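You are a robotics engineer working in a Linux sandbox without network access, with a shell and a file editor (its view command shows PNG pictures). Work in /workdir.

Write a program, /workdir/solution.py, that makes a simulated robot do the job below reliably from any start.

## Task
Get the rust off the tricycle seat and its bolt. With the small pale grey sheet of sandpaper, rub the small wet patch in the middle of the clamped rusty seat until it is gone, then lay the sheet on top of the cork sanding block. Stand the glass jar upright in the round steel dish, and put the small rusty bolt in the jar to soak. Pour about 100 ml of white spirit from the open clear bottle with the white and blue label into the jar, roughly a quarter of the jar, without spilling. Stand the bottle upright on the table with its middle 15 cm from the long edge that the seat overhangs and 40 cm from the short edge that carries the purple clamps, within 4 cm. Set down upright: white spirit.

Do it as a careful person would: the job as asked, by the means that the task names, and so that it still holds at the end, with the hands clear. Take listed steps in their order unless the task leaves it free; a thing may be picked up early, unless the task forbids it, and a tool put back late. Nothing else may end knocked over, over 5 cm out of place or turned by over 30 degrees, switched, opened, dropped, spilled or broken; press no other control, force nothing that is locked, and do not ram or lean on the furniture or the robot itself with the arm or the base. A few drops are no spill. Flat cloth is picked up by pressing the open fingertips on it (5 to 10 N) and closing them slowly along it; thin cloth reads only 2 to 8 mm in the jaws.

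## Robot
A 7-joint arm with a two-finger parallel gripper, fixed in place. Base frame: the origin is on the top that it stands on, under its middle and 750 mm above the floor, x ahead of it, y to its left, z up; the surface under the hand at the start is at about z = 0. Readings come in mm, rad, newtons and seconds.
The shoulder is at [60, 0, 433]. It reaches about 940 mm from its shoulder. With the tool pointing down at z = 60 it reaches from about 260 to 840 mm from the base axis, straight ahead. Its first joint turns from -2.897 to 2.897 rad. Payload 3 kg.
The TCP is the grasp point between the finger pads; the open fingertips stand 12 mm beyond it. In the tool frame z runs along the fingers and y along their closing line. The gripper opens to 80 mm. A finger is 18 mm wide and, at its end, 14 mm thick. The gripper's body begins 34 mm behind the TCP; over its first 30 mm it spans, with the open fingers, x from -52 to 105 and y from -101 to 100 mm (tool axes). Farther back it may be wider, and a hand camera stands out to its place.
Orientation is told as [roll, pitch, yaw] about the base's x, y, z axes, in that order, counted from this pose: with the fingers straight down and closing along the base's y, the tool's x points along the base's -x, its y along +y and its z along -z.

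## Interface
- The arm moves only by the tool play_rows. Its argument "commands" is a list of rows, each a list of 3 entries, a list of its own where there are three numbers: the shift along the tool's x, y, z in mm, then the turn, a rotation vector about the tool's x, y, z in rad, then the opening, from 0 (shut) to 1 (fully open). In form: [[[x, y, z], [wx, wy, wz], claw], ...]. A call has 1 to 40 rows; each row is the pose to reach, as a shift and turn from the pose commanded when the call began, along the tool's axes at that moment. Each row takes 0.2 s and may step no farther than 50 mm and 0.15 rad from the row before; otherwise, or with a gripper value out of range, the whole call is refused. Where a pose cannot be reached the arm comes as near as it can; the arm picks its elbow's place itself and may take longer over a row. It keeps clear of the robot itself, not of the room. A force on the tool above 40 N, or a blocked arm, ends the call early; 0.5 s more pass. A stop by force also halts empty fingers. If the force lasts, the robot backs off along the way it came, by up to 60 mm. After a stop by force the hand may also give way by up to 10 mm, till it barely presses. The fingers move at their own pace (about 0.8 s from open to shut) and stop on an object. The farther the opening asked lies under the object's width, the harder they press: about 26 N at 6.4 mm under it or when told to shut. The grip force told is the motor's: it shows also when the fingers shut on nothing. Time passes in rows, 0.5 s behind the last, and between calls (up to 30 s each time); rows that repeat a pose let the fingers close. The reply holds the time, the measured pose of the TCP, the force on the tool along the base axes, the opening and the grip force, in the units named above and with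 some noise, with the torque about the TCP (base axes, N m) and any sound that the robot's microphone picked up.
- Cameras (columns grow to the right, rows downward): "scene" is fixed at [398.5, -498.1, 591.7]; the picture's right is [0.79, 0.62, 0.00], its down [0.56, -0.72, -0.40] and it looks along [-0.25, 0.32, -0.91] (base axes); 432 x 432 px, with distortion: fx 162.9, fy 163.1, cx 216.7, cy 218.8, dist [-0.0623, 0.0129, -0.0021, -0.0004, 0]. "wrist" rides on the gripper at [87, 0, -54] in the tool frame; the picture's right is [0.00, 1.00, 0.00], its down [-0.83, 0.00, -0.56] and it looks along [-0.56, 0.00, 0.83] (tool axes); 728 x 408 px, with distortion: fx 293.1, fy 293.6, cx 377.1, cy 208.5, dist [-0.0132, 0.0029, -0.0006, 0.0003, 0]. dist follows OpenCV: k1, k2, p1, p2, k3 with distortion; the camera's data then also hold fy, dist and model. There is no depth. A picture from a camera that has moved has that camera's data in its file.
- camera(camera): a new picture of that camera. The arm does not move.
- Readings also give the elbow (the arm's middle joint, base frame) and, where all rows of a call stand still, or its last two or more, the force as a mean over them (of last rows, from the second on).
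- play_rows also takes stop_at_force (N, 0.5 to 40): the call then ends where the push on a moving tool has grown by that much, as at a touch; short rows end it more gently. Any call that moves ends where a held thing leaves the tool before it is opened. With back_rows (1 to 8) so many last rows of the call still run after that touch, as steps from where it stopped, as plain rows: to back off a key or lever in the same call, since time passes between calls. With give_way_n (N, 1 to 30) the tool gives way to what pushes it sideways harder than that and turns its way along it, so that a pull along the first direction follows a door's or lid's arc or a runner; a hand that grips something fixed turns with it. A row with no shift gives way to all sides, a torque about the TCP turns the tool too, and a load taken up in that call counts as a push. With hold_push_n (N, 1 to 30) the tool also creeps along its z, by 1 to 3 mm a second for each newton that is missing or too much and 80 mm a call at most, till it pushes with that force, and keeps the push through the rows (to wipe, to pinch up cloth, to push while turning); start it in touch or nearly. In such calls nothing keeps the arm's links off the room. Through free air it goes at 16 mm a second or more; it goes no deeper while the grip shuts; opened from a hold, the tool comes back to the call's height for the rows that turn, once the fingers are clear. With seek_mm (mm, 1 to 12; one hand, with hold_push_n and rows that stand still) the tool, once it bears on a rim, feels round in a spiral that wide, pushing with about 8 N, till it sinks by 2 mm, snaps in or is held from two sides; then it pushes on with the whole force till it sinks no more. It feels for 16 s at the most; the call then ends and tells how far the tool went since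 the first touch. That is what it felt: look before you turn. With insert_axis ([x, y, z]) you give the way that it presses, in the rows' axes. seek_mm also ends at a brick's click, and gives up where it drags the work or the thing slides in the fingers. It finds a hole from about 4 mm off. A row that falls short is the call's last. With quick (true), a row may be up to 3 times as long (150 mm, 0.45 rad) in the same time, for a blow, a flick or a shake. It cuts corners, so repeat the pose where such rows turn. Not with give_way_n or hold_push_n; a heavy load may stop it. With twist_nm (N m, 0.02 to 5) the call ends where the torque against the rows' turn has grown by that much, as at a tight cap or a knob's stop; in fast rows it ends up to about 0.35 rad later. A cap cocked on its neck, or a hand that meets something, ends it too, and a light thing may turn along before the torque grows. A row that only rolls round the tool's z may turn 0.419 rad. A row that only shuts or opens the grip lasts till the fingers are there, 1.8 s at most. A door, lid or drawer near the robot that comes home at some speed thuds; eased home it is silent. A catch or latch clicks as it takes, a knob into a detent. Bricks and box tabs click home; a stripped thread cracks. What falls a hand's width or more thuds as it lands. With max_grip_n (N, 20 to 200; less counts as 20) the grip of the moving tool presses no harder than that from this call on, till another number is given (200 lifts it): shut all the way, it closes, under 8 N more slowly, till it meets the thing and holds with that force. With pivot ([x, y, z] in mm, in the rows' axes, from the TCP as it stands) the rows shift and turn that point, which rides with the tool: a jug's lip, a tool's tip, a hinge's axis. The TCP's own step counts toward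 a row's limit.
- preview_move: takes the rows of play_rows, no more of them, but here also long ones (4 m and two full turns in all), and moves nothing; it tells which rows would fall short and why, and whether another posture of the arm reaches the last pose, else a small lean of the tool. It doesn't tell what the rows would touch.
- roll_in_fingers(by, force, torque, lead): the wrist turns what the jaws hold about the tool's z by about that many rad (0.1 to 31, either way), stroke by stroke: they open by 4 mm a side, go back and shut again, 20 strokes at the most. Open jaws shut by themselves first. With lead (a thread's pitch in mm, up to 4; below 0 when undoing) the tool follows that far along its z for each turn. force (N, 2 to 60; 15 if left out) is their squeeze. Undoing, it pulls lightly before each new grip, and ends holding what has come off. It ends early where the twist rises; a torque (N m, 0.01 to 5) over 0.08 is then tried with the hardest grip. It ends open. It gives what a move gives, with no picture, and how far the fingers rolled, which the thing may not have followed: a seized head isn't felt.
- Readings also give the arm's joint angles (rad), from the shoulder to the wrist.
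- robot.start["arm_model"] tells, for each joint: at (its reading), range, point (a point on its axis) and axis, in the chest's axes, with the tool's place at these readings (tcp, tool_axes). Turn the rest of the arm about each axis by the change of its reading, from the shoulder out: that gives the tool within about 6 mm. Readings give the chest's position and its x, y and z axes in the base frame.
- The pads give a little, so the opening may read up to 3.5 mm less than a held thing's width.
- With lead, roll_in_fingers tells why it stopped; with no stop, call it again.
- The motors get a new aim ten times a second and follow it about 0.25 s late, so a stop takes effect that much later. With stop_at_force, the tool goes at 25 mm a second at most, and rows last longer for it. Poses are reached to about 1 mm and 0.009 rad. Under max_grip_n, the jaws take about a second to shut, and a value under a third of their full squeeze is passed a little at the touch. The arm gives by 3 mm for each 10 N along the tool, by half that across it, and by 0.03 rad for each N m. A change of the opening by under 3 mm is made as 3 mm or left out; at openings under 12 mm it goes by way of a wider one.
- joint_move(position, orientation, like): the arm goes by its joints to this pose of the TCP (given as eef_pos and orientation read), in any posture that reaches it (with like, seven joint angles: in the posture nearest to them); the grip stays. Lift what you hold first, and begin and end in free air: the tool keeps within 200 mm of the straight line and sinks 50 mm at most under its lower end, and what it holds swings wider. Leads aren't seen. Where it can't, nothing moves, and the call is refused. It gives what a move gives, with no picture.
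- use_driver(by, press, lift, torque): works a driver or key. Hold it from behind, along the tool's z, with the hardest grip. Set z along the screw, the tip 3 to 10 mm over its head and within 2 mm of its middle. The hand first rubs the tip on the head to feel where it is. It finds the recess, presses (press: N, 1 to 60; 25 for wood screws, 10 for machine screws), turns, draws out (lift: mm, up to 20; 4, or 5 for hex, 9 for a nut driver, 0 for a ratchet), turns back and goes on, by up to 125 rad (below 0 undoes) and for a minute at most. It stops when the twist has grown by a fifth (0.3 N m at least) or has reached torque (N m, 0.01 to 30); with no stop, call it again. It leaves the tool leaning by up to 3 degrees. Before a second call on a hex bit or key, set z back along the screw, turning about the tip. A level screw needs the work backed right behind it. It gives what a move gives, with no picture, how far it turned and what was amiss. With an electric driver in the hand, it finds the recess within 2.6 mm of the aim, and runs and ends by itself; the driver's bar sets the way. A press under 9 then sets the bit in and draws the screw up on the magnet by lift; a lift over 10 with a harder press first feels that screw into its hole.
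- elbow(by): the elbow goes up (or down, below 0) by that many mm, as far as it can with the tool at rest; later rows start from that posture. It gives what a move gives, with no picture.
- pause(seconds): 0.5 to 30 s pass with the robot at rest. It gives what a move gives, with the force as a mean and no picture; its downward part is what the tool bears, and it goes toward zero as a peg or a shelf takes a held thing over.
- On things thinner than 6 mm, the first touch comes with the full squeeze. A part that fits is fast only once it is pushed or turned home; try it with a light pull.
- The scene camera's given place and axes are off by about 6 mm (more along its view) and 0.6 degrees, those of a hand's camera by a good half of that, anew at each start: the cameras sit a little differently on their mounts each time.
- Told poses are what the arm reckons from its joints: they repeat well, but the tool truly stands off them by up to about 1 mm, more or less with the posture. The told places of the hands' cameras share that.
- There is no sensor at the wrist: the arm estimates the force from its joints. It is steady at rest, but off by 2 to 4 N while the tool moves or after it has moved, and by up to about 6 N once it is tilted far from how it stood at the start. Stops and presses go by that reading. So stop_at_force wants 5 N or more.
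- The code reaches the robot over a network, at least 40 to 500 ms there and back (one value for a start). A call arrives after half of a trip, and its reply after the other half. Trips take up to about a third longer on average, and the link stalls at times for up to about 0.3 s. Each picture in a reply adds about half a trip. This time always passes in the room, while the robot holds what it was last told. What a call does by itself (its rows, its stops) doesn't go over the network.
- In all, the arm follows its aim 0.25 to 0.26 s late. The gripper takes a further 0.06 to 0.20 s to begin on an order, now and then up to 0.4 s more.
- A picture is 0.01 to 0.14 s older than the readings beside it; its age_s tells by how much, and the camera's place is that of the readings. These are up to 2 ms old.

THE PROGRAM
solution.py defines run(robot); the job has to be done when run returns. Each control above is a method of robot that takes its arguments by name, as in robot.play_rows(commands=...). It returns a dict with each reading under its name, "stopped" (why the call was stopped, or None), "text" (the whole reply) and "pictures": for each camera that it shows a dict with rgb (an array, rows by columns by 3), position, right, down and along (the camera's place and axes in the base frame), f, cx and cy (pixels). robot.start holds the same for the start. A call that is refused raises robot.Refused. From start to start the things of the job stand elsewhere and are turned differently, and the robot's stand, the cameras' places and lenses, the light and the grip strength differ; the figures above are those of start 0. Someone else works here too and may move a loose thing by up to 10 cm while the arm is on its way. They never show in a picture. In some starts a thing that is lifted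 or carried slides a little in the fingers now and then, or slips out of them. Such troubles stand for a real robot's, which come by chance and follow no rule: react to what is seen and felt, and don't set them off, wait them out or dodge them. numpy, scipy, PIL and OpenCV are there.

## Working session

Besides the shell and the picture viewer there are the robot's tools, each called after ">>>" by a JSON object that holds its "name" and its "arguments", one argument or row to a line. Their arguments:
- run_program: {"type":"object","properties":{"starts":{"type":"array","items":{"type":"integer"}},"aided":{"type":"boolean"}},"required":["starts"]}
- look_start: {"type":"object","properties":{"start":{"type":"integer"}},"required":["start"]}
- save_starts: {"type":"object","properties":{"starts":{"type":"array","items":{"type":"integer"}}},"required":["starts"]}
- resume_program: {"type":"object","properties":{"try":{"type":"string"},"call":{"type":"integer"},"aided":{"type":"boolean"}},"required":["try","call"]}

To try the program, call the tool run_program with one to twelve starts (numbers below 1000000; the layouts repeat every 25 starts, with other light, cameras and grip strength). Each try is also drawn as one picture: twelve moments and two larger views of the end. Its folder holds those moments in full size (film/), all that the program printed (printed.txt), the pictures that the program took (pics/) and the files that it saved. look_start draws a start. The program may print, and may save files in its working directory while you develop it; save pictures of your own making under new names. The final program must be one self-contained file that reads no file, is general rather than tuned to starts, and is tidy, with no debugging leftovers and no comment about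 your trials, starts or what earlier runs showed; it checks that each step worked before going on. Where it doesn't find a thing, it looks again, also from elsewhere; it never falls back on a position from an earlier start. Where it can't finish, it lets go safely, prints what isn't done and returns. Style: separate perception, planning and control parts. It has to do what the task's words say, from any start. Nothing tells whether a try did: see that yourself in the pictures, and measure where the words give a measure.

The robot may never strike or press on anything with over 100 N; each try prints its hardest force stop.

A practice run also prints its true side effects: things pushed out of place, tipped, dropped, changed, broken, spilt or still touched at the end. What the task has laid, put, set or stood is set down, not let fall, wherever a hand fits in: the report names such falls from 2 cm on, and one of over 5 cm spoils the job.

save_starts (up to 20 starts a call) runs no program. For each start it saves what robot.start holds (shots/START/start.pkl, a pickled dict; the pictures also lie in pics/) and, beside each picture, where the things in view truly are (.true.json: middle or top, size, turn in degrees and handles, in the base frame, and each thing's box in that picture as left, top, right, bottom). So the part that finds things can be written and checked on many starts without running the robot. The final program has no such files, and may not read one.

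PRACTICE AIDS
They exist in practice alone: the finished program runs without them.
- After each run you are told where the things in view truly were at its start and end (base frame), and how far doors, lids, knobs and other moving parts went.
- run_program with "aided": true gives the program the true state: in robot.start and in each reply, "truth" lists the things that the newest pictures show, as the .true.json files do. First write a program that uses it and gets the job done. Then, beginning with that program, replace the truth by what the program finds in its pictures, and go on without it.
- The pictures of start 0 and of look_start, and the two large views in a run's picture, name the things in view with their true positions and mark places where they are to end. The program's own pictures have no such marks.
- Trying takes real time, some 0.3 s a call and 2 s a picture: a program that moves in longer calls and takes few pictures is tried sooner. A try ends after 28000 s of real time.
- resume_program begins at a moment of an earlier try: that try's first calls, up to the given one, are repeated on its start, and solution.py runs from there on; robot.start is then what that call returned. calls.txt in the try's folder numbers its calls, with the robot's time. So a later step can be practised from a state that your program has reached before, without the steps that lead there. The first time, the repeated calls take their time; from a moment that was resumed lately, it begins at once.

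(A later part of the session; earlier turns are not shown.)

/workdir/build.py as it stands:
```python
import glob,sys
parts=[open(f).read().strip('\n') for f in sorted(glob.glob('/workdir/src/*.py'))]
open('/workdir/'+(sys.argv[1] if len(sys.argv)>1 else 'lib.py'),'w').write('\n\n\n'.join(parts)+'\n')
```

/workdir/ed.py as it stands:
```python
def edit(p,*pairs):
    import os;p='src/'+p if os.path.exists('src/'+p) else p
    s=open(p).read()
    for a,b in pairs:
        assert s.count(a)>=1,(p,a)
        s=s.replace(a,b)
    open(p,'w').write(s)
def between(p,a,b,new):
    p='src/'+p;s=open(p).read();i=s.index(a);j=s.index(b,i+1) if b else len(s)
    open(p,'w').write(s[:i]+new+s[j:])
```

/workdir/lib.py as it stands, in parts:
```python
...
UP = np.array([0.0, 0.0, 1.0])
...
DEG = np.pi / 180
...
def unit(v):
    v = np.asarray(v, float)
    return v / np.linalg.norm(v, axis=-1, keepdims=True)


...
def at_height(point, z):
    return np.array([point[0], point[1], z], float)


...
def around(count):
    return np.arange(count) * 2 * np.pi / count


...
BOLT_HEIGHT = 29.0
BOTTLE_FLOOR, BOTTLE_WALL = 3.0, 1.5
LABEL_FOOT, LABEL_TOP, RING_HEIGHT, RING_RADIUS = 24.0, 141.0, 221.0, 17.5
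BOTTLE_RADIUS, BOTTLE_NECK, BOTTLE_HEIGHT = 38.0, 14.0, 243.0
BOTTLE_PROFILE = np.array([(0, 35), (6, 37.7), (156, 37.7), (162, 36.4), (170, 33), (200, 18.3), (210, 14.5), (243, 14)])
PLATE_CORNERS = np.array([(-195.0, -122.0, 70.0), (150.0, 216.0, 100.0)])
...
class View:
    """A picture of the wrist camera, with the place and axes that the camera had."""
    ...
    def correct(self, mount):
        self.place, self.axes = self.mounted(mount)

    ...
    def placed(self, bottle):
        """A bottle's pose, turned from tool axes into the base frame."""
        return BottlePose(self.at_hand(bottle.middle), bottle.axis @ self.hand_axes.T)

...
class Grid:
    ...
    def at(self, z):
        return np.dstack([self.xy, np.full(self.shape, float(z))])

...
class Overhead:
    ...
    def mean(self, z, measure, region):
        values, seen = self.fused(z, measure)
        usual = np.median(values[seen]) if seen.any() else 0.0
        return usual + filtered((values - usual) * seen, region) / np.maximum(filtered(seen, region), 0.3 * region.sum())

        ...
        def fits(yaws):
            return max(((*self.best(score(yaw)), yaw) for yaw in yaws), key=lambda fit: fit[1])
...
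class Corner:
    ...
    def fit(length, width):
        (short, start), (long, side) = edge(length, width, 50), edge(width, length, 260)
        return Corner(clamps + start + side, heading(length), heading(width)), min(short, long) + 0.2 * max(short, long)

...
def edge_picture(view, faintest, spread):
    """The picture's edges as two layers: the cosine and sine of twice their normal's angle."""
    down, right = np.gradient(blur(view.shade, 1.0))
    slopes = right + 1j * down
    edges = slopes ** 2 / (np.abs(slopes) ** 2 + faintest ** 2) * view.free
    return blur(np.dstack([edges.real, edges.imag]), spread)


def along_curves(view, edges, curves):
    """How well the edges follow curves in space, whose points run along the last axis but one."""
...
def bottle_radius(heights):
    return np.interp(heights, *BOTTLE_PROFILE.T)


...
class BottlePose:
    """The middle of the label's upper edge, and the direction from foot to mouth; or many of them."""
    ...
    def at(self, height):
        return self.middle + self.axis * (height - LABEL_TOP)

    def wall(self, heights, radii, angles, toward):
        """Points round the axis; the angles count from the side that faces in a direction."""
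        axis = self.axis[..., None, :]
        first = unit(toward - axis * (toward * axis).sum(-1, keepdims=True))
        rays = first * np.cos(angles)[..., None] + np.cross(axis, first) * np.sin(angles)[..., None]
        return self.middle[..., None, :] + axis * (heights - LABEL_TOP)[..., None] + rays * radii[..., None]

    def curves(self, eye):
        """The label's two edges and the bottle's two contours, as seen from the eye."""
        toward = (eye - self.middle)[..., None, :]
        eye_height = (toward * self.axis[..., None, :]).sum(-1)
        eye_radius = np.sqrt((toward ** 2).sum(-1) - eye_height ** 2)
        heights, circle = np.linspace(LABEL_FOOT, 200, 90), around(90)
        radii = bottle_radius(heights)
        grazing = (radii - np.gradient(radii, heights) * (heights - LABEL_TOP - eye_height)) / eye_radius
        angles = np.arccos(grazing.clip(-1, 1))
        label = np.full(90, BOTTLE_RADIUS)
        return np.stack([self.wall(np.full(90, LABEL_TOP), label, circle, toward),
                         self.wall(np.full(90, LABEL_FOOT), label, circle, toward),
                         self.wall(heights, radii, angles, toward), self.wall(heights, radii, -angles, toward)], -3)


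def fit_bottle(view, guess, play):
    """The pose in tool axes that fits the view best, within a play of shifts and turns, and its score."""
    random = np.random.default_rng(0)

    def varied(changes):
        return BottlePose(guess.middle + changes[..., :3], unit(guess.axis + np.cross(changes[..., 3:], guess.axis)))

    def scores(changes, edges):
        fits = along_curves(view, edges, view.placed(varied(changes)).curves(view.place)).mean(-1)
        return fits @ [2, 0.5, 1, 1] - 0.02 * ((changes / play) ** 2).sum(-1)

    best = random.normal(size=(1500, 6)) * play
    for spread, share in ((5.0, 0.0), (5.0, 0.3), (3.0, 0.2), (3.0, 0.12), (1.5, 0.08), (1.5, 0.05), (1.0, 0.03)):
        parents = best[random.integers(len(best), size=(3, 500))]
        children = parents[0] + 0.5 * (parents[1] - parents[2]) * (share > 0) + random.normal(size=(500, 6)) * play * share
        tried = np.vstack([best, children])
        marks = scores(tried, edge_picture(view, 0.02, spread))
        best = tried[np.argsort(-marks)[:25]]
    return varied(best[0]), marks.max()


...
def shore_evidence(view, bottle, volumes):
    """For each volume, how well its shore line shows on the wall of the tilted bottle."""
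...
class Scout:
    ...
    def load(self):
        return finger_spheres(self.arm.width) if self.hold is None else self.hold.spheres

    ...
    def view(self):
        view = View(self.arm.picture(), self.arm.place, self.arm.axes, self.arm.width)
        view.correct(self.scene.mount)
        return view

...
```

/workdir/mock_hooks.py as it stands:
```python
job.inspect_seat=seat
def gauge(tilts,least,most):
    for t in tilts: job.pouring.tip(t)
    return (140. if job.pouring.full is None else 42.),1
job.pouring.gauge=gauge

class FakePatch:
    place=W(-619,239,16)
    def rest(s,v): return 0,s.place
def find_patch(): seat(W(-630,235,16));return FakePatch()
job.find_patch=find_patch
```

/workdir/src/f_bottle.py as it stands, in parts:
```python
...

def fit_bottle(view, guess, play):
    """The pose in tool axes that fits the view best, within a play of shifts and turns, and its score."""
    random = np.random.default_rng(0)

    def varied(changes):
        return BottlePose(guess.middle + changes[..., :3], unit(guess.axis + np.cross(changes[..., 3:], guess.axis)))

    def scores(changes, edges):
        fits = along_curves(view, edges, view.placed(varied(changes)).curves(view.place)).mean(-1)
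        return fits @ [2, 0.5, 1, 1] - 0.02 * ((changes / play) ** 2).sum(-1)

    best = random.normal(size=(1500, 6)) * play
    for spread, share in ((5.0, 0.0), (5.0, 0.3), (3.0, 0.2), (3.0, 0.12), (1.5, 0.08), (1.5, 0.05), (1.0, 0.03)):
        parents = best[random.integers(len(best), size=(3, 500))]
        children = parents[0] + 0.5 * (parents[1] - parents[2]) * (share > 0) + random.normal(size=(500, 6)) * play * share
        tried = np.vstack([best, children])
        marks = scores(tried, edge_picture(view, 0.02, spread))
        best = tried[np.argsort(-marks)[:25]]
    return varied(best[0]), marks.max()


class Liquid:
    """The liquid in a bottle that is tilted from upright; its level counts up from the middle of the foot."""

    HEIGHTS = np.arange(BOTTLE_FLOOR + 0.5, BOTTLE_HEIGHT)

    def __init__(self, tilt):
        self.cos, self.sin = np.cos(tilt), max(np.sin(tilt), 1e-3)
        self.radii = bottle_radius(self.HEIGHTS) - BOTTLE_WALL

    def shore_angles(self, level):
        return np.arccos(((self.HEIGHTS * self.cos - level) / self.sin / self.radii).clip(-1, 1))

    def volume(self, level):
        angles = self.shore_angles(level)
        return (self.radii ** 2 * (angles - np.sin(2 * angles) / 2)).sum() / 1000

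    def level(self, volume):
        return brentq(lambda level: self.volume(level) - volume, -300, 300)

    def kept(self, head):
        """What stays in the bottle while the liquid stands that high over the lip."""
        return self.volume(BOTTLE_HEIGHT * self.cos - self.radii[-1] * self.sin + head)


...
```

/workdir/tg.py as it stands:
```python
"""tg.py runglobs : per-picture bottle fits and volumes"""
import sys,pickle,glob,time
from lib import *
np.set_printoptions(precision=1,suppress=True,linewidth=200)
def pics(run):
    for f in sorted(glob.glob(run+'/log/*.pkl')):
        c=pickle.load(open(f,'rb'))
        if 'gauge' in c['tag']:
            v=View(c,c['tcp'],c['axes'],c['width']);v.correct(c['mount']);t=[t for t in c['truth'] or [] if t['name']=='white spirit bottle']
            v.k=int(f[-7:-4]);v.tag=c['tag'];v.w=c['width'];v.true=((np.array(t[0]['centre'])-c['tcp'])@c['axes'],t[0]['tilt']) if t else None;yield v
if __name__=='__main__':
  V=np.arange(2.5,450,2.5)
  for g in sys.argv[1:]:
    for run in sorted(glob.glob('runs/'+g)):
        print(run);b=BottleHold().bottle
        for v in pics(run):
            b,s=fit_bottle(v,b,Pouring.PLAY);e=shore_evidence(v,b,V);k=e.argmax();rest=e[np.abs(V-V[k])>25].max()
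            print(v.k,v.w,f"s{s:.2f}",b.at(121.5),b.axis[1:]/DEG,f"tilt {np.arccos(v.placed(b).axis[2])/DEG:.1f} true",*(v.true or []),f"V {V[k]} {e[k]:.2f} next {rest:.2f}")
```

View /workdir/v/a.png

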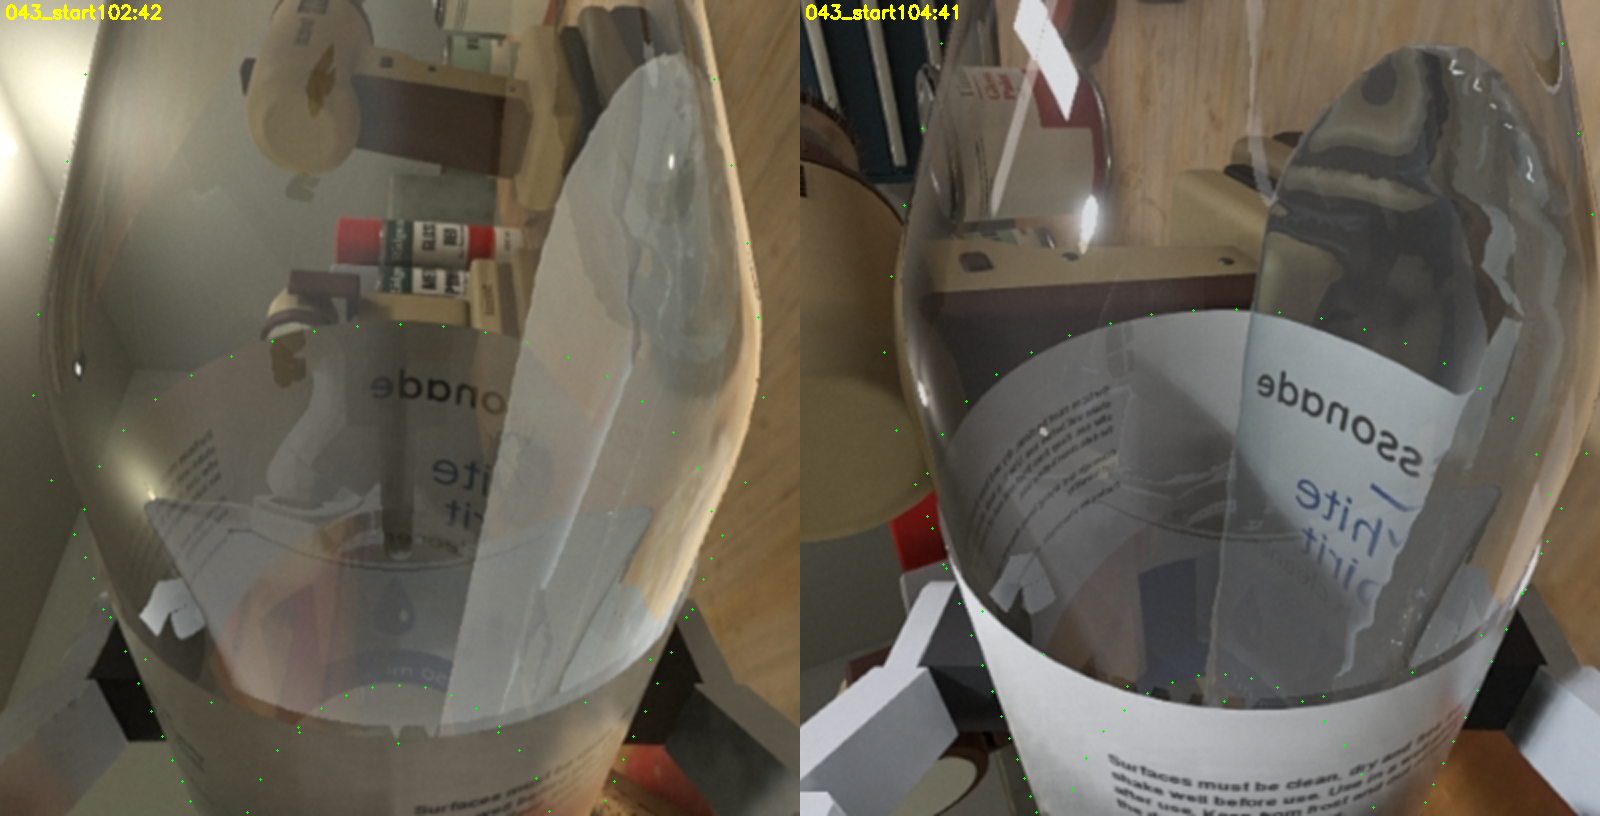

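```bash
cd /workdir && export OMP_NUM_THREADS=1 OPENBLAS_NUM_THREADS=1 && cat > tg3.py <<'E'
from tg import *
import lib
from scipy.optimize import minimize
data=[]
for r in ['043_start102','043_start104','043_start121','043_start123','042_start100','042_start115','042_start112','042_start104']:
    vs=list(pics(glob.glob('runs/'+r)[0]))[:4]
    if not vs: continue
    if r=='042_start112': vs=vs[:1]
    c=np.mean([v.true[0] for v in vs],0);data.append((r,vs,c))
    print(r,c,[v.w for v in vs],vs[0].focal,vs[0].centre)
for r,vs,c in data:
    b=BottlePose(c+[LABEL_TOP-121.5,0,0],np.array([1.,0,0]))
    E=[edge_picture(v,0.02,1.0) for v in vs]
    H=np.arange(136,146,0.5);Rr=np.arange(35,40,0.25);S=np.zeros((len(H),len(Rr)))
    for v,e in zip(vs,E):
        B=v.placed(b);to=(v.place-B.middle)[None]
        for i,h in enumerate(H):
            for j,rr in enumerate(Rr): S[i,j]+=along_curves(v,e,B.wall(np.full(90,h),np.full(90,rr),around(90),to)).mean()/len(vs)
    i,j=np.unravel_index(S.argmax(),S.shape);out=f'{r} label top {H[i]} r {Rr[j]} s {S.max():.2f} contours'
    D=np.arange(-3,2,0.25);T=np.zeros((len(D),2,90));P0=lib.BOTTLE_PROFILE.copy()
    for k,d in enumerate(D):
        lib.BOTTLE_PROFILE[:,1]=P0[:,1]+d
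        for v,e in zip(vs,E): T[k]+=along_curves(v,e,v.placed(b).curves(v.place))[2:]/len(vs)
    lib.BOTTLE_PROFILE[:]=P0
    h=np.linspace(LABEL_FOOT,200,90)
    for lo,hi in((100,141),(141,157),(157,170),(170,185),(185,200)):
        m=(h>lo)&(h<=hi);t=T[:,:,m].mean(2);out+=f' {lo}:{D[t.argmax(0)].mean():.1f}({t.max(0).mean():.1f})'
    print(out)
E
python tg3.py
```

```text
043_start102 [22.2  0.3  8.5] [69.6, 69.6, 69.6, 69.6] [293.1 293.6] [377.1 208.5]
043_start104 [21.4 -0.5  9.3] [70.6, 70.6, 70.6, 70.6] [293.1 293.6] [377.1 208.5]
043_start121 [21.7  0.2  7.9] [70.3, 70.3, 70.3, 70.3] [293.1 293.6] [377.1 208.5]
043_start123 [20.5  0.4  7.2] [71.7, 71.7, 71.7, 71.7] [293.1 293.6] [377.1 208.5]
042_start100 [21.3 -0.1  6.5] [69.8, 69.8, 69.8, 69.8] [293.1 293.6] [377.1 208.5]
042_start115 [19.6 -1.6  9.7] [69.5, 69.5, 69.5, 69.5] [293.1 293.6] [377.1 208.5]
042_start112 [23.1 -0.2  8.8] [67.2] [293.1 293.6] [377.1 208.5]
043_start102 label top 142.0 r 37.0 s 0.19 contours 100:-3.0(0.0) 141:-1.5(0.6) 157:-0.9(0.6) 170:-0.1(0.9) 185:-0.5(0.2)
043_start104 label top 141.5 r 36.25 s 0.38 contours 100:-2.0(0.1) 141:-1.2(0.6) 157:-0.6(0.7) 170:0.0(0.7) 185:0.1(0.1)
043_start121 label top 139.0 r 38.5 s 0.23 contours 100:-3.0(0.0) 141:-1.0(0.5) 157:-0.5(0.6) 170:-0.4(0.7) 185:-0.5(0.1)
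043_start123 label top 140.0 r 37.25 s 0.32 contours 100:-2.4(0.0) 141:-2.1(0.3) 157:-1.5(0.7) 170:-2.2(0.8) 185:-2.0(0.3)
042_start100 label top 141.5 r 36.5 s 0.28 contours 100:-2.6(0.0) 141:-2.2(0.8) 157:-1.2(0.7) 170:-0.9(0.9) 185:-1.2(0.3)
042_start115 label top 141.5 r 37.0 s 0.18 contours 100:-3.0(0.0) 141:-1.1(0.5) 157:-1.0(0.5) 170:0.0(0.8) 185:-1.1(0.0)
042_start112 label top 137.5 r 35.75 s 0.23 contours 100:-0.9(0.1) 141:-0.9(0.4) 157:-1.2(0.3) 170:-0.5(0.4) 185:-3.0(0.0)
```

```bash
cd /workdir && export OMP_NUM_THREADS=1 OPENBLAS_NUM_THREADS=1 && cat > tg4.py <<'E'
from tg import *
import lib
from scipy.optimize import minimize
data=[]
for r in ['043_start102','043_start104','043_start121','043_start123','042_start100','042_start115']:
    vs=list(pics(glob.glob('runs/'+r)[0]))[:4];c=np.mean([v.true[0] for v in vs],0);vs=vs[1::2]
    for v in vs: v.free[:]=1
    data.append([r,vs,c,np.zeros(5)])
def shape(p):
    lib.BOTTLE_RADIUS=p[0];lib.BOTTLE_PROFILE=np.array([(0,35),(6,p[0]),(141,p[0]),(141.1,p[1]),(152,p[1]),(158,p[2]),(164,p[3]),(170,p[4]),(180,p[5]),(200,p[6]),(210,14.5),(243,14)])
    lib.BOTTLE_PROFILE[3]=(145,p[1])
def parts(d,q,sp):
    r,vs,c,_=d;b=BottlePose(c+[LABEL_TOP-121.5,0,0]+q[:3],unit([1,q[3]*DEG,q[4]*DEG]))
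    return np.mean([along_curves(v,E[id(v),sp],v.placed(b).curves(v.place)).mean(-1) for v in vs],0)
def sc(d,q,sp): return parts(d,q,sp)@[2,0.5,1,1]-0.01*((q/[1.5,1,1.5,.5,.5])**2).sum()
E={(id(v),sp):edge_picture(v,0.02,sp) for d in data for v in d[1] for sp in (3,1.5,1)}
p=np.array([37,36.5,36.3,34.8,32.3,27.5,17.8])
for sp in (3,3,1.5,1.5,1,1,1):
    shape(p)
    for d in data: d[3]=minimize(lambda q:-sc(d,q,sp),d[3],method='Powell',options=dict(xtol=.02,ftol=1e-3)).x if 0 else minimize(lambda q:-sc(d,q,sp),d[3],method='Nelder-Mead',options=dict(initial_simplex=d[3]+np.vstack([np.zeros(5),np.eye(5)*.5]),maxfev=200)).x
    def f(p): shape(p);return -np.mean([sc(d,d[3],sp) for d in data])
    p=minimize(f,p,method='Nelder-Mead',options=dict(initial_simplex=p+np.vstack([np.zeros(7),np.eye(7)*.4]),maxfev=150)).x;print(sp,p,-f(p))
np.set_printoptions(precision=2)
for d in data: print(d[0],d[3],parts(d,d[3],1))
E
time python tg4.py
```

```text
3 [37.1 36.4 36.  34.9 32.6 27.5 17.6] 1.1098967326332898
3 [37.1 36.4 35.9 35.  32.6 27.5 17.4] 1.1249760587271609
1.5 [37.1 36.3 35.9 35.  32.6 27.5 17.6] 1.4751849579082013
1.5 [37.1 36.2 36.  35.  32.7 27.5 17.6] 1.4810483705953252
1 [37.1 36.2 36.  35.  32.8 27.5 17.5] 1.632533892121527
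1 [37.1 36.2 35.9 35.  32.8 27.6 17.3] 1.6374005113441326
1 [37.1 36.2 35.9 35.  32.8 27.6 17.2] 1.6382368925997313
043_start102 [ 0.58  0.33 -0.18  0.65 -0.67] [0.31 0.09 0.47 0.38]
043_start104 [-0.35  0.3  -0.86  0.56 -0.99] [ 0.58 -0.04  0.36  0.5 ]
043_start121 [-0.71  0.37 -1.59  0.27 -0.96] [0.41 0.19 0.32 0.31]
043_start123 [-1.83 -0.52  0.61 -0.03 -1.21] [0.52 0.11 0.35 0.38]
042_start100 [-0.45  0.05  0.45 -0.18 -1.03] [0.47 0.01 0.48 0.49]
042_start115 [ 0.79  1.18 -0.32 -0.25  0.25] [0.29 0.1  0.38 0.31]
real	0m14.029s
user	0m13.713s
sys	0m0.222s
```

```bash
cd /workdir && export OMP_NUM_THREADS=1 OPENBLAS_NUM_THREADS=1 && cat ed.py && python - <<'E'
from ed import *
edit('src/b_things.py',
('BOTTLE_PROFILE = np.array([(0, 35), (6, 37.7), (156, 37.7), (162, 36.4), (170, 33), (200, 18.3), (210, 14.5), (243, 14)])',
 'BOTTLE_PROFILE = np.array([(0, 34), (6, 36.2), (152, 36.2), (158, 35.9), (164, 35), (170, 32.8), (180, 27.6),\n                           (200, 17.5), (210, 14.5), (243, 14)])'),
('LABEL_FOOT, LABEL_TOP, RING_HEIGHT, RING_RADIUS = 24.0, 141.0, 221.0, 17.5','LABEL_TOP, LABEL_RADIUS, RING_HEIGHT, RING_RADIUS = 141.0, 37.1, 221.0, 17.5'),
('BOTTLE_FLOOR, BOTTLE_WALL = 3.0, 1.5','BOTTLE_FLOOR, BOTTLE_WALL = 3.0, 1.0'))
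edit('src/f_bottle.py',
('''    edges = slopes ** 2 / (np.abs(slopes) ** 2 + faintest ** 2) * view.free
''','''    edges = slopes ** 2 / (np.abs(slopes) ** 2 + faintest ** 2)
'''),
('''"""The label's two edges and the bottle's two contours, as seen from the eye."""''','''"""The label's upper edge and the bottle's two contours, as seen from the eye."""'''),
('''        heights, circle = np.linspace(LABEL_FOOT, 200, 90), around(90)
        radii = bottle_radius(heights)
''','''        heights = np.linspace(40, 190, 90)
        radii = bottle_radius(heights)
'''),
('''        label = np.full(90, BOTTLE_RADIUS)
        return np.stack([self.wall(np.full(90, LABEL_TOP), label, circle, toward),
                         self.wall(np.full(90, LABEL_FOOT), label, circle, toward),
''','''        radii[heights < LABEL_TOP] = LABEL_RADIUS
        return np.stack([self.wall(np.full(90, LABEL_TOP), np.full(90, LABEL_RADIUS), around(90), toward),
'''),
('''        return fits @ [2, 0.5, 1, 1] - 0.02 * ((changes / play) ** 2).sum(-1)''','''        return fits @ [2, 1, 1] - 0.04 * np.log1p((changes / play) ** 2).sum(-1)'''),
('''    best = random.normal(size=(1500, 6)) * play
''','''    best = random.normal(size=(3000, 6)) * play * random.choice([1, 2, 4], size=(3000, 1))
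'''))
E
cat > tg.py <<'E'
"""tg.py runglobs : per-picture bottle fits and volumes"""
import sys,pickle,glob,time
from lib import *
np.set_printoptions(precision=1,suppress=True,linewidth=200)
def pics(run):
    for f in sorted(glob.glob(run+'/log/*.pkl')):
        c=pickle.load(open(f,'rb'))
        if 'gauge' in c['tag']:
            v=View(c,c['tcp'],c['axes'],c['width']);v.correct(c['mount']);t=[t for t in c['truth'] or [] if t['name']=='white spirit bottle']
            v.k=int(f[-7:-4]);v.tag=c['tag'];v.w=c['width'];v.true=((np.array(t[0]['centre'])-c['tcp'])@c['axes'],t[0]['tilt']) if t else None;yield v
PLAY=np.array([2,1,2,1e-3,0.02,0.008])
if __name__=='__main__':
  V=np.arange(2.5,450,2.5)
  for g in sys.argv[1:]:
    for run in sorted(glob.glob('runs/'+g)):
        print(run);b0=BottlePose(np.array([41,0,8.]),np.array([1.,0,0]));F=[]
        for v in pics(run):
            b,s=fit_bottle(v,b0,PLAY);e=shore_evidence(v,b,V);k=e.argmax();rest=e[np.abs(V-V[k])>25].max();F.append(b)
            print(v.k,f"s{s:.2f}",b.at(121.5)-(v.true or [0])[0],b.axis[1:]/DEG,f"tilt {np.arccos(v.placed(b).axis[2])/DEG:.1f}",(v.true or [0,0])[1],f"V {V[k]} {e[k]:.2f} {rest:.2f}")
        pickle.dump(F,open(run+'/fits.pkl','wb'))
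E
python build.py; time python tg.py 043_start104 043_start112 043_start123 042_start112 | sed 's/  */ /g' | cut -c1-130
```

```text
def edit(p,*pairs):
    import os;p='src/'+p if os.path.exists('src/'+p) else p
    s=open(p).read()
    for a,b in pairs:
        assert s.count(a)>=1,(p,a)
        s=s.replace(a,b)
    open(p,'w').write(s)
def between(p,a,b,new):
    p='src/'+p;s=open(p).read();i=s.index(a);j=s.index(b,i+1) if b else len(s)
    open(p,'w').write(s[:i]+new+s[j:])
runs/043_start104
39 s2.51 [ 0. 0.1 -0.7] [ 0.2 -0.9] tilt 75.5 76 V 132.5 0.77 0.59
40 s2.29 [-0.4 0.3 -0.6] [ 0.1 -0.9] tilt 81.6 82 V 140.0 0.92 0.76
41 s2.13 [-0. 0.5 -0.6] [ 0.1 -1. ] tilt 85.8 86 V 130.0 1.44 0.84
42 s2.00 [-0.4 0.2 -0.4] [ 0.1 -0.8] tilt 87.6 88 V 125.0 1.52 0.80
43 s2.04 [ 0. -0.3 -0.7] [ 0.1 -0.8] tilt 93.6 94 V 72.5 1.60 0.78
44 s2.02 [ 0.6 -0.1 -0.4] [ 0.3 -1. ] tilt 89.0 89 V 75.0 1.02 0.76
45 s2.33 [ 0.5 0.3 -0.6] [ 0.3 -1. ] tilt 85.0 85 V 77.5 0.93 0.87
runs/043_start112
39 s1.31 [-0.6 -1.1 1.3] [0.2 5.8] tilt 75.3 75 V 345.0 0.54 0.48
40 s1.71 [-1.6 -0.6 0.5] [-0.8 7.4] tilt 81.8 83 V 132.5 0.95 0.67
41 s1.90 [-1.8 -0.1 -1. ] [-0. 7.7] tilt 86.5 86 V 132.5 1.55 0.96
42 s1.97 [-1.5 -0.3 -1. ] [-0.2 7.4] tilt 87.8 88 V 130.0 1.26 1.01
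43 s1.17 [-0.5 -0.6 3.6] [0.2 0.4] tilt 94.3 94 V 60.0 1.18 0.73
44 s1.84 [-1.9 0.3 -0.3] [-0.5 7.2] tilt 89.6 90 V 70.0 1.18 0.82
45 s1.88 [-1.8 -0.4 -0.9] [0.2 7.4] tilt 85.9 86 V 72.5 1.08 0.67
46 s2.02 [-2.1 -0.1 -1. ] [0.1 7.7] tilt 94.9 95 V 37.5 1.15 0.86
47 s1.96 [-1.6 0.2 -1.2] [-0.3 7.5] tilt 90.1 90 V 40.0 1.09 0.64
48 s2.11 [-0.9 -0.4 -0.6] [-0.1 7.8] tilt 86.7 87 V 47.5 1.03 0.79
49 s1.88 [-1.7 0.2 -0.9] [-0.2 7.5] tilt 94.7 95 V 25.0 1.00 0.43
50 s2.06 [-1.9 0.4 -0.9] [-0.1 7.9] tilt 90.8 91 V 27.5 1.21 0.66
51 s1.45 [-2.9 -0.4 -0.2] [0.1 4.4] tilt 87.2 87 V 37.5 1.01 0.66
runs/043_start123
39 s1.94 [-1.8 -0.8 1.3] [-0.1 -1.6] tilt 75.5 76 V 140.0 0.76 0.58
40 s1.82 [-1.9 -1.1 1.6] [-0.1 -1.6] tilt 82.3 82 V 140.0 1.24 0.62
41 s1.88 [-2.2 -0.3 1. ] [-0.1 -1.4] tilt 85.9 86 V 137.5 1.43 0.71
42 s1.94 [-2.1 -0.2 1. ] [-0. -1.5] tilt 87.7 88 V 127.5 1.34 0.76
43 s1.73 [-1.7 -0.1 1.6] [-0. -1.7] tilt 93.3 93 V 72.5 1.21 0.90
44 s1.92 [-2.2 -0.2 1.4] [ 0. -1.6] tilt 89.1 89 V 77.5 1.17 0.76
45 s1.91 [-2.3 -0.2 1.1] [-0.1 -1.4] tilt 85.5 86 V 85.0 1.24 0.64
46 s1.79 [-2.1 -0.1 1.6] [-0. -1.7] tilt 94.1 94 V 47.5 1.46 0.77
47 s1.94 [-1.9 0.1 1.9] [-0.1 -1.5] tilt 89.7 90 V 47.5 1.29 0.77
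48 s1.95 [-1.7 -1.1 1.9] [-0.1 -1.4] tilt 85.6 86 V 60.0 1.15 0.65
49 s1.85 [-1.7 0.2 1.9] [-0.1 -1.5] tilt 94.1 94 V 40.0 1.40 0.75
50 s1.88 [-2. -0.3 1.8] [-0.1 -1.7] tilt 89.8 90 V 40.0 1.18 0.78
51 s1.96 [-1.7 -0.7 1.1] [-0.1 -1.5] tilt 85.8 86 V 50.0 1.03 0.69
runs/042_start112
42 s1.63 [-3.4 -1.3 3.4] [-1. 6.5] tilt 74.2 73 V 257.5 0.57 0.54
43 s0.98 [-10.2 -1.4 3.8] [-0.1 1.2] tilt 81.7 81 V 130.0 0.78 0.64
44 s1.05 [-12.3 -0.5 6.5] [ 0. -0.] tilt 85.7 84 V 130.0 0.75 0.70
45 s0.84 [-2.3 -1.1 10.1] [0.3 3.5] tilt 88.1 86 V 110.0 0.98 0.90
46 s0.87 [-11.3 -0.7 2.4] [-0.2 0.2] tilt 88.7 88 V 132.5 0.91 0.87
47 s0.89 [-0.4 0.2 0.1] [-0.1 -0.5] tilt 84.5 84 V 175.0 0.78 0.77
48 s0.84 [-10.2 -0.4 4.4] [-0.4 3.2] tilt 80.4 80 V 152.5 0.80 0.67
49 s0.85 [-10.9 -0.8 2. ] [-0.3 0.1] tilt 88.8 88 V 162.5 0.82 0.81
50 s0.89 [-2. 0.7 0.7] [-0. -0.3] tilt 85.3 85 V 172.5 0.92 0.79
51 s0.86 [-8.4 -1.1 5. ] [0. 1.1] tilt 81.3 81 V 150.0 0.85 0.73
52 s0.88 [-4.9 -1.4 11.4] [-0. 3.5] tilt 89.2 88 V 122.5 1.01 0.75
53 s0.91 [-1.5 0. 0.4] [-0.1 -0.5] tilt 85.2 85 V 180.0 0.89 0.84
54 s0.84 [-9.1 -1.3 4.6] [0.3 0.6] tilt 81.4 81 V 147.5 0.86 0.74
55 s0.84 [-5.4 -1.1 12.1] [0.3 1.9] tilt 89.7 88 V 115.0 0.97 0.81
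56 s0.84 [-1.6 -0.1 0.5] [-0.4 -0.1] tilt 84.6 84 V 167.5 0.81 0.71
57 s0.85 [-9.6 -0.3 3.1] [0.1 4.1] tilt 81.5 81 V 155.0 0.91 0.80
58 s0.80 [-4.8 -1.5 10.8] [0.3 3.3] tilt 89.6 88 V 117.5 0.95 0.77
59 s0.93 [-10.7 -0.5 1.8] [-0.7 0.3] tilt 84.4 84 V 157.5 0.92 0.80
60 s0.87 [-9.4 -1.1 3.2] [-0.1 4.2] tilt 81.2 81 V 157.5 0.87 0.73
real	0m31.028s
user	0m28.862s
sys	0m2.329s
```

```bash
cd /workdir && export OMP_NUM_THREADS=1 OPENBLAS_NUM_THREADS=1 && python - <<'E'
from ed import *
between('f_bottle.py','def fit_bottle','class Liquid','''def fit_bottle(view, guess, play):
    """The pose in tool axes that fits the view best, and its score; shifts and turns beyond a play are unlikely."""
    random = np.random.default_rng(0)
    pictures = {spread: edge_picture(view, 0.02, spread) for spread in (6.0, 3.0, 1.5, 1.0)}

    def varied(changes):
        return BottlePose(guess.middle + changes[..., :3], unit(guess.axis + np.cross(changes[..., 3:], guess.axis)))

    def scores(changes, edges):
        fits = along_curves(view, edges, view.placed(varied(changes)).curves(view.place)).mean(-1)
        return fits @ [2, 1, 1] - 0.04 * np.log1p((changes / play) ** 2).sum(-1)

    def evolve(best):
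        for spread, share in ((6.0, 0.0), (6.0, 0.5), (6.0, 0.3), (3.0, 0.2), (3.0, 0.12), (1.5, 0.08), (1.0, 0.04)):
            parents = best[random.integers(len(best), size=(3, 400))]
            children = parents[0] + 0.6 * (parents[1] - parents[2]) + random.normal(size=(400, 6)) * play * share
            tried = np.vstack([best, children])
            marks = scores(tried, pictures[spread])
            best = tried[np.argsort(-marks)[:20]]
        return varied(best[0]), marks.max()

    starts = [random.normal(size=(1200, 6)) * play * [wide, 1, wide, 1, wide, 1] for wide in (1, 2.5, 4, 6)]
    return max(map(evolve, starts), key=lambda fit: fit[1])


''')
edit('tg.py',('F.append(b)','F.append(b);b0=b'))
E
python build.py; time python tg.py 043_start112 042_start112 042_start100| sed 's/  */ /g' | cut -c1-130
```

```text
runs/043_start112
39 s1.86 [-1.6 -1. -0.5] [-0.1 8.9] tilt 75.2 75 V 132.5 0.60 0.45
40 s2.24 [-1.4 -0.9 -0.3] [-0.2 8.5] tilt 82.3 83 V 127.5 1.10 0.66
41 s2.15 [-1.4 -0.1 -1.3] [0. 8.2] tilt 86.5 86 V 132.5 1.54 0.94
42 s2.25 [-1.7 -0.4 -1.1] [-0.1 7.9] tilt 87.9 88 V 127.5 1.21 1.00
43 s2.23 [-1.3 -0.3 -1.5] [-0.1 7.9] tilt 94.1 94 V 70.0 1.14 0.96
44 s2.27 [-1.6 0.1 -1. ] [-0.2 7.9] tilt 89.9 90 V 67.5 1.17 0.87
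45 s2.35 [-1.2 -0.2 -1.4] [0. 7.9] tilt 85.8 86 V 75.0 1.13 0.66
46 s2.23 [-2.1 -0.1 -1. ] [0. 7.7] tilt 94.8 95 V 37.5 1.14 0.87
47 s2.25 [-1.4 0.2 -1.4] [0.1 7.7] tilt 90.5 90 V 37.5 1.14 0.67
48 s2.37 [-1. -0.5 -0.6] [0.1 7.9] tilt 86.9 87 V 45.0 1.03 0.82
49 s2.26 [-1.5 0.5 -1.1] [0. 7.7] tilt 94.8 95 V 27.5 1.07 0.44
50 s2.26 [-2. 0.3 -0.8] [0. 8.] tilt 90.9 91 V 27.5 1.21 0.66
51 s2.40 [-1.5 -0.2 -0.5] [0.1 7.9] tilt 87.2 87 V 32.5 0.97 0.77
runs/042_start112
42 s1.90 [-4.1 -0.7 3.5] [-2.5 6.7] tilt 72.8 73 V 135.0 0.51 0.50
43 s1.83 [-3.9 -0.2 2. ] [-1.6 12.5] tilt 80.4 81 V 150.0 1.02 0.74
44 s2.09 [-4.8 0.1 4.1] [-1.2 12.3] tilt 84.6 84 V 145.0 0.95 0.87
45 s1.89 [-4.5 -1.2 3.9] [-1.7 14.4] tilt 86.2 86 V 130.0 1.03 0.98
46 s2.04 [-4.6 -0.5 4. ] [-1.5 14.5] tilt 87.4 88 V 137.5 1.16 1.05
47 s2.09 [-4.5 -1.1 4. ] [-1.3 14.4] tilt 83.5 84 V 145.0 0.86 0.83
48 s2.28 [-4.2 -0.1 3.8] [-1.1 14.6] tilt 80.0 80 V 137.5 0.91 0.66
49 s2.12 [-4.2 -0.4 3.4] [-1. 14.5] tilt 88.1 88 V 135.0 1.05 1.05
50 s2.08 [-5.2 -0.2 3.9] [-1.2 14.5] tilt 84.3 85 V 42.5 0.86 0.82
51 s2.26 [-4.2 -0.2 3.8] [-1.1 14.7] tilt 80.5 81 V 137.5 0.89 0.68
52 s2.14 [-5.1 -0.9 3.6] [-1.1 14.6] tilt 88.2 88 V 137.5 1.09 1.04
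53 s2.07 [-5.2 -0.9 3.7] [-1.1 14.6] tilt 84.3 85 V 42.5 0.89 0.82
54 s2.23 [-4.8 -0.4 3.4] [-1.1 14.5] tilt 80.4 81 V 137.5 0.88 0.68
55 s2.14 [-4.9 -0.3 4. ] [-1.1 14.6] tilt 88.2 88 V 135.0 1.10 1.08
56 s2.11 [-4.7 -0.3 3.5] [-1. 14.6] tilt 84.2 84 V 45.0 0.84 0.83
57 s2.25 [-4.5 -0.2 3.8] [-1. 14.8] tilt 80.6 81 V 152.5 0.85 0.65
58 s2.14 [-4.8 -0.7 3.3] [-1. 14.7] tilt 88.3 88 V 135.0 1.06 1.00
59 s2.11 [-4.4 -1. 3.7] [-1. 14.6] tilt 84.2 84 V 42.5 0.87 0.83
60 s2.25 [-4.4 -0.6 3.8] [-1. 14.5] tilt 80.6 81 V 155.0 0.87 0.74
runs/042_start100
41 s2.17 [0.1 0.2 1.2] [-0.3 -0.9] tilt 75.4 76 V 137.5 0.59 0.47
42 s2.08 [-0.7 -0.1 0.7] [-0.1 -1.1] tilt 81.8 82 V 137.5 0.92 0.55
43 s2.05 [-0.2 0.3 1. ] [-0.1 -1.2] tilt 85.8 86 V 127.5 0.98 0.61
44 s2.07 [-1. 0.3 0.8] [-0.2 -1.3] tilt 88.1 88 V 125.0 1.14 0.70
45 s2.07 [-1.1 -0.5 1.1] [-0.3 -1.4] tilt 93.6 94 V 75.0 1.02 0.94
46 s2.08 [-0.3 0.7 1.3] [-0.2 -1.1] tilt 89.2 89 V 77.5 1.04 0.85
47 s2.05 [-0.7 0.3 1.1] [-0.2 -1.1] tilt 85.4 86 V 85.0 1.10 0.56
48 s2.15 [-0.5 0. 0.7] [-0.2 -1.1] tilt 93.9 94 V 42.5 1.29 0.77
49 s2.13 [-0.5 -0.1 0.6] [-0.3 -0.9] tilt 89.7 90 V 42.5 1.04 0.71
50 s2.13 [-0.3 -0.1 0.5] [-0.3 -1. ] tilt 85.5 86 V 52.5 0.98 0.62
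real	0m52.912s
user	0m49.489s
sys	0m3.425s
```

```bash
cd /workdir && export OMP_NUM_THREADS=1 OPENBLAS_NUM_THREADS=1 && cat > tl.py <<'E'
import sys,pickle,glob
from lib import *
np.set_printoptions(precision=1,suppress=True,linewidth=200)
for f in sorted(glob.glob('runs/04[1-9]*/log/*.pkl')):
    c=pickle.load(open(f,'rb'))
    if 'line_up' not in c['tag']: continue
    v=View(c,c['tcp'],c['axes'],c['width']);v.correct(c['mount']);t=[t for t in c['truth'] if t['name']=='white spirit bottle'][0]
    true=at_height(t['centre'],LABEL_TOP);out=[]
    for off in ([0,0,0],[3,-3,0],[60,30,0]):
        g=BottlePose((true+off-v.hand_place)@v.hand_axes,UP@v.hand_axes)
        s,sc=fit_bottle(v,g,np.array([1.0, 3.0, 3.0, 1e-3, 2e-3, 2e-3]));out+=[(v.placed(s).middle-true)@v.hand_axes,round(sc,2)]
    print(f[5:17],*out)
E
python tl.py; cat tsv.py; cat cl.py; cat nw.py; cat mock.py | head -80
```

```text
042_start100 [ 0.3  0.3 -1.8] 2.26 [ 0.5  0.2 -2.3] 2.25 [ 0.2  0.3 -1.9] 1.89
042_start104 [ 0.8 -0.1 -4.8] 2.95 [ 1.1 -0.  -5.5] 2.93 [-19.4 -18.6  58.2] 0.8
042_start104 [-0.3  1.5 -1.9] 2.98 [-0.2  1.6 -1.8] 2.93 [  0.5 -43.5  51. ] -0.07
042_start104 [-1.   0.7 -0.3] 2.92 [-1.2  0.7  0.1] 2.87 [  0.1 -44.4  52.2] -0.09
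042_start104 [-1.4  0.8 -0.1] 2.88 [-1.4  0.8  0.2] 2.83 [  0.4 -43.9  50.6] -0.0
042_start112 [ 0.8 -0.1 -1.5] 2.51 [ 0.7  0.  -1.2] 2.46 [  0.3 -65.5 -40.2] 0.53
042_start112 [ 0.4  1.8 -1. ] 2.7 [ 0.5  1.7 -1.1] 2.62 [  0.  -80.9  13. ] 0.33
042_start115 [-0.9  2.  -4.3] 2.6 [-0.9  1.9 -4. ] 2.54 [-21.9 -66.8 -30.7] 0.64
043_start102 [ 1.1  1.7 -3.7] 2.46 [ 1.1  1.5 -3.7] 2.43 [ -0.  -68.8  23. ] 0.26
043_start104 [ 0.8  0.6 -5.4] 2.92 [ 0.9  0.6 -5.9] 2.93 [  0.4 -43.9  52.6] -0.02
043_start112 [ 0.5 -0.1 -1.1] 2.37 [ 0.5 -0.2 -1. ] 2.33 [ -5.4 -13.6 -43.9] 0.68
043_start121 [ 0.8 -0.8 -3.6] 2.57 [ 0.9 -0.8 -3.7] 2.51 [  3.9 -63.9  19.7] 0.36
043_start123 [ 1.6 -1.  -2.3] 2.49 [ 1.7 -0.8 -2.7] 2.53 [ -0.6  58.9 -57.4] 0.66
"""tsv.py runs : rebuild the scene from logged survey views and compare with truth"""
from bolts import *
from dev2 import world
import sys,time,lib
from multiprocessing import Pool
NAMES=dict(jar='glass jar',dish='steel parts dish',bottle='white spirit bottle',block='sanding block',sheet='sandpaper',bolt='rusty bolt')
def one(run):
    S=int(run.split('start')[-1]);W,yaw,th,_=world(S);sc=Scene();truth={};group=[]
    L=[pickle.load(open(f,'rb')) for f in sorted(glob.glob(run+'/log/*.pkl'))] or pickle.load(open(run+'/log.pkl','rb'))
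    for c in L:
        if 'survey_along' in c['tag'] or c['tag'] in('pan','sta','stb'):
            truth.update({t['name']:t for t in c['truth'] or []});v=View(c,c['tcp'],c['axes'],c['width'])
            if group and np.linalg.norm(v.place-group[-1].place)>70: sc.add(group);group=[]
            group.append(v)
    sc.add(group);sc.middle=W(-460,0,0);out=[];fits=[];ff=lib.fit_bolt
    def g(*a): r=ff(*a);fits.append(r);return r
    lib.fit_bolt=g;scores={}
    for n,(f,e) in list(Scene.FINDERS.items()):
        def h(*a,f=f,n=n): r=f(*a);scores[n]=r[1];return r
        Scene.FINDERS[n]=(h,e)
    t=time.time();ok=sc.build()
    for n,v in sc.things.items():
        out.append(f"{n} {scores[n]:.2f}"+(f"/{apart(truth[NAMES[n]]['centre'],v.place):.0f}" if NAMES[n] in truth else ''))
    false=max([x[1] for x in fits if x[0] and apart(x[0].place,sc.things['bolt'].place)>20]+[0])
    return f"{run[5:]} {ok} {time.time()-t:.0f}s "+' '.join(out)+f" top {sc.things['bolt'].top} next {false:.2f}"
if __name__=='__main__':
    with Pool(2,maxtasksperchild=1) as p:
        for o in p.imap(one,[r for a in sys.argv[1:] for r in sorted(glob.glob(f'runs/{a}'))]): print(o,flush=True)
"""cl.py runs... : clutter tops with things, base frame (x up, y left)"""
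import sys,pickle,glob
from lib import *
from lg import sheet,label
ims=[]
for r in sys.argv[1:]:
  for run in sorted(glob.glob(f'/workdir/runs/{r}')):
    sc=pickle.load(open(run+'/before_rub_patch.pkl','rb'))['scene'];c=sc['clutter'];g=Grid(sc['middle'],520,2.5);P=g.at(0)
    t=c.tops[c.grid.index(P)];im=cv2.applyColorMap((t*0.85).astype(np.uint8),cv2.COLORMAP_JET)[...,::-1].copy();im[t==0]=60;im[(t==0)&(sc['corner'].inside(P)<0)]=20
    for s in [*sc['things'].values(),sc['seat'],STAND_PLATE]: im[np.abs(replace(s,wall=np.inf).distance(P-UP*99))<1.5]=255
    ims.append(label(im[::-1,::-1],run.split('/')[-1],0.5))
sheet(ims,min(len(ims),4),scale=1 if len(ims)<4 else 0.8)
"""nw.py file.pkl [stage] : why a choose() failed"""
from mock import *
np.set_printoptions(precision=2,suppress=True,linewidth=220)
def name(s): return type(s).__name__ if not isinstance(s,Solid) else f"r{s.radius:.0f}top{s.top:.0f}"
def worst(P,q,route,stage):
    out=(9,);q=q[None].copy()
    for leg in range(len(route)-1):
        n=int(np.ceil(max(np.linalg.norm((route[leg+1]-route[leg])[:3])/25,np.abs(route[leg+1]-route[leg])[3:].max()/0.15,1)))
        st=replace(stage,load=stage.load_after) if stage.load_after is not None and leg>=stage.release>0 else stage
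        for k in range(1,n+1):
            p=route[leg]+(route[leg+1]-route[leg])*k/n;q,m=P.kin.solve(q,p[:3],axes_of(p),3);r=P.rate(q,st)[0] if m[0]<3 else -1-m[0]/100
            if r<out[0]:
                cl={name(s):P.clearance(q,replace(st,solids=[s]))[0] for s in st.solids};cl['base']=P.clearance(q,replace(st,solids=[]))[0]-1e-6;w=min(cl,key=cl.get)
                out=(round(r,2),f"leg{leg} {k}/{n} miss {m[0]:.0f} ease {P.kin.ease(q)[0]:.2f} clear {cl[w]:.0f} {w}",q[0].round(2).tolist())
            if m[0]>3: return out,q[0]
    return out,q[0]
if __name__=='__main__':
    P,here,q,ways=pickle.load(open(sys.argv[1],'rb'));d=int(sys.argv[2]) if len(sys.argv)>2 else 0
    print('here',here,q,'rate',P.rate(q[None],ways[0][d].on_the_way))
    for w,stages in enumerate(ways[:int(sys.argv[3]) if len(sys.argv)>3 else 9]):
        st=stages[d];idx,qs=P.kin.postures(st.routes[:,0])
        if not len(idx): print(w,'no postures');continue
        _,m=P.work_through(qs,st.routes[idx][:,[0,0]],st.routes[idx],st);m[P.rate(qs,st.on_the_way)<=0]=-np.inf
        print(f"way {w} lean {st.routes[0,0,4]/DEG:.0f} feasible routes",sorted(set(idx[m>-9].tolist())),'best',m.max().round(2))
        if m.max()<-9:
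            res=sorted([(worst(P,qs[k],st.routes[idx[k]][[0,*range(st.routes.shape[1])]],replace(st,release=st.release+1))[0],idx[k]) for k in np.argsort(-P.rate(qs,st))[:30]],reverse=True)[:2]
            for r in res: print('    ',r[1],*r[0])
        elif d==0:
            res=[]
            for i in set(idx[m>-9].tolist()):
                for h in st.heights:
                    for lw in (0,1):
                        t=P.swing(here,st.routes[i][0],max(h,min(here[2],st.routes[i][0][2])),lw);r=st.routes[i]+t[-1]-st.routes[i][0]
                        a,qq=worst(P,q,t,st.on_the_way);b=worst(P,qq,r,st)[0];res.append((min(a,b),'transit' if a<b else 'route',i,h,lw))
            for r in sorted(res,reverse=True)[:3]: print('    ',*r[1:],*r[0])
"""Offline run of the job's control and planning: perfect arm, no perception. usage: mock.py run_or_start ..."""
import sys,os,time,pickle,glob
import lib
from lib import *
from dev2 import world,sheet_of
from multiprocessing import Pool
class Refused(Exception): pass
class Fake:
    Refused=Refused
    def __init__(s,S):
        s.start=pickle.load(open(f'/workdir/shots/{S%25}/start.pkl','rb'));s.kin=Kinematics(s.start);s.q=np.array(s.start['joint angles'])[None];s.w=80;s.t=0;s.job=None
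        s.p=np.array(s.start['eef_pos']);s.R=Rotation.from_euler('xyz',s.start['orientation']).as_matrix()@TOOL_DOWN;s.jumps=0;s.ease=9
    def read(s,stopped=None):
        with warnings.catch_warnings(action='ignore'): o=Rotation.from_matrix(s.R@TOOL_DOWN).as_euler('xyz')
        return {'eef_pos':s.p,'orientation':o,'joint angles':s.q[0],'gripper_width':s.w,'stopped':stopped,'clock':s.t,'grip_force':26}
    def play_rows(s,commands,stop_at_force=None,**k):
        assert len(commands)<=40
        p,R=s.p,s.R;last=(np.zeros(3),Rotation.identity())
        for sh,tu,cl in commands:
            r=Rotation.from_rotvec(tu)
            if np.linalg.norm(sh-last[0])>50 or (last[1].inv()*r).magnitude()>0.15 or not 0<=cl<=1: raise Refused('row')
            last=(np.array(sh),r);s.p,s.R=p+R@sh,R@r.as_matrix();s.q,miss=s.kin.solve(s.q,s.p,s.R,8);s.t+=0.2;s.ease=min(s.ease,s.kin.ease(s.q)[0])
            if miss[0]>5: print('   short',miss)
            s.w=cl*80 if cl>0 else (70 if s.R[2,0]>0.9 or s.w==70 else 0 if abs(s.w-13)<0.01 or s.w==0 else 4)
        s.t+=0.5
        if stop_at_force==5.0: s.p=s.p+UP*(8 if abs(s.w-4)>0 or not isinstance(s.job.scout.hold,BoltHold) else 5);return s.read('touch')
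        return s.read()
    def joint_move(s,position,orientation,like):
        s.p=np.array(position);s.R=Rotation.from_euler('xyz',orientation).as_matrix()@TOOL_DOWN;s.q=np.array(like)[None];s.t+=4;s.jumps+=1;return s.read()
    def elbow(s,by):
        z0=s.kin.forward(s.q)[2][0,3,2]
        for _ in range(60):
            tcp,tool,pts,ax=s.kin.forward(s.q);J=np.concatenate([np.cross(ax,tcp[:,None]-pts)/300,ax],2)[0];n=np.linalg.svd(J.T)[2][-1]
            qs,m=s.kin.solve(s.q+np.array([n,-n])*0.05,s.p,s.R,4);z=s.kin.forward(qs)[2][:,3,2]*np.sign(by)-1e3*(m>1);k=z.argmax()
            if z[k]<=pts[0,3,2]*np.sign(by) or abs(pts[0,3,2]-z0)>abs(by): break
            s.q=qs[k][None]
        return s.read()
    def pause(s,seconds): s.t+=seconds;return s.read()
class U:
    top=300
    def __init__(s,fx): s.fx=fx
    def distance(s,p): return np.min([f.distance(p) for f in s.fx[1:]],0)
def one(arg):
    S=int(arg.split('start')[-1]);robot=Fake(S);job=robot.job=Job(robot);sc=job.scene;W,yaw,th,fx=world(S);out=[]
    if 'start' in arg:
        st=pickle.load(open(f'runs/{arg}/before_rub_patch.pkl','rb'));vars(sc).update(st['scene']);job.arm.angles=st['angles'];robot.p=st['pose'][:3];robot.R=axes_of(st['pose']);robot.q=st['joints'][None];job.arm.reading=robot.read()
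    else:
        hid={2:(-284,-117),5:(-448,-189),7:(-487,-87),19:(-470,-197),21:(-432,-169),22:(-486,-61)}
        sc.things=dict(th,sheet=replace(sheet_of(W,yaw),place=W(-440,0,0)));sc.things.setdefault('bolt',Solid(W(*hid.get(S,(-500,-60)),0) if S else np.array([69.,-160,0]),6,29.))
        sc.seat=Solid(W(-622,240,16),85,16);sc.clutter=U(fx);sc.corner=Corner(W(-720,270,0),heading(yaw),heading(yaw-np.pi/2));sc.middle=W(-440,0,0)
    job.scout.view=lambda:None;job.scout.find=lambda n,p:sc.things[n]
    job.line_up=lambda h,g:g
    def seat(target,used=()):
        job.scout.look_from(target,165,(22,27,34,45))
    exec(open('mock_hooks.py').read(),dict(globals(),**locals()))
    ch=job.scout.planner.choose;se=job.scout.planner.search;lack=[]
    def search(st,stages): r=se(st,stages);lack.append(len(stages)-r[0]);return r
    job.scout.planner.search=search
    def choose(*a):
        lack.clear();pickle.dump((Planner(robot.kin),*a),open(f'v/last{S}.pkl','wb'));w,p=ch(*a)
        if min(lack): pickle.dump((Planner(robot.kin),*a),open(f'v/lack{S}.pkl','wb'))
        out.append(f"{'?'*min(lack)}{w or ''}{'j' if p.entry is not None else ''}{'!' if p.mark<0.25 else '.'}");return w,p
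    job.scout.planner.choose=choose
    t=time.time()
    for words,step in job.steps[1:]:
        out.append(' '+step.__name__[:5]+':')
        try: step()
        except (Trouble,Refused) as e: out.append(f'FAIL({e})');break
        if step.__name__=='pour': out.append(f"lip{job.pouring.lay_path().heights[-3]:.0f}")
    return f"{arg} {time.time()-t:.0f}s sim{robot.t:.0f} ease{robot.ease:.2f}"+''.join(out)
if __name__=='__main__':
    with Pool(2) as p:
        for o in p.imap(one,sys.argv[1:]): print(o,flush=True)
```

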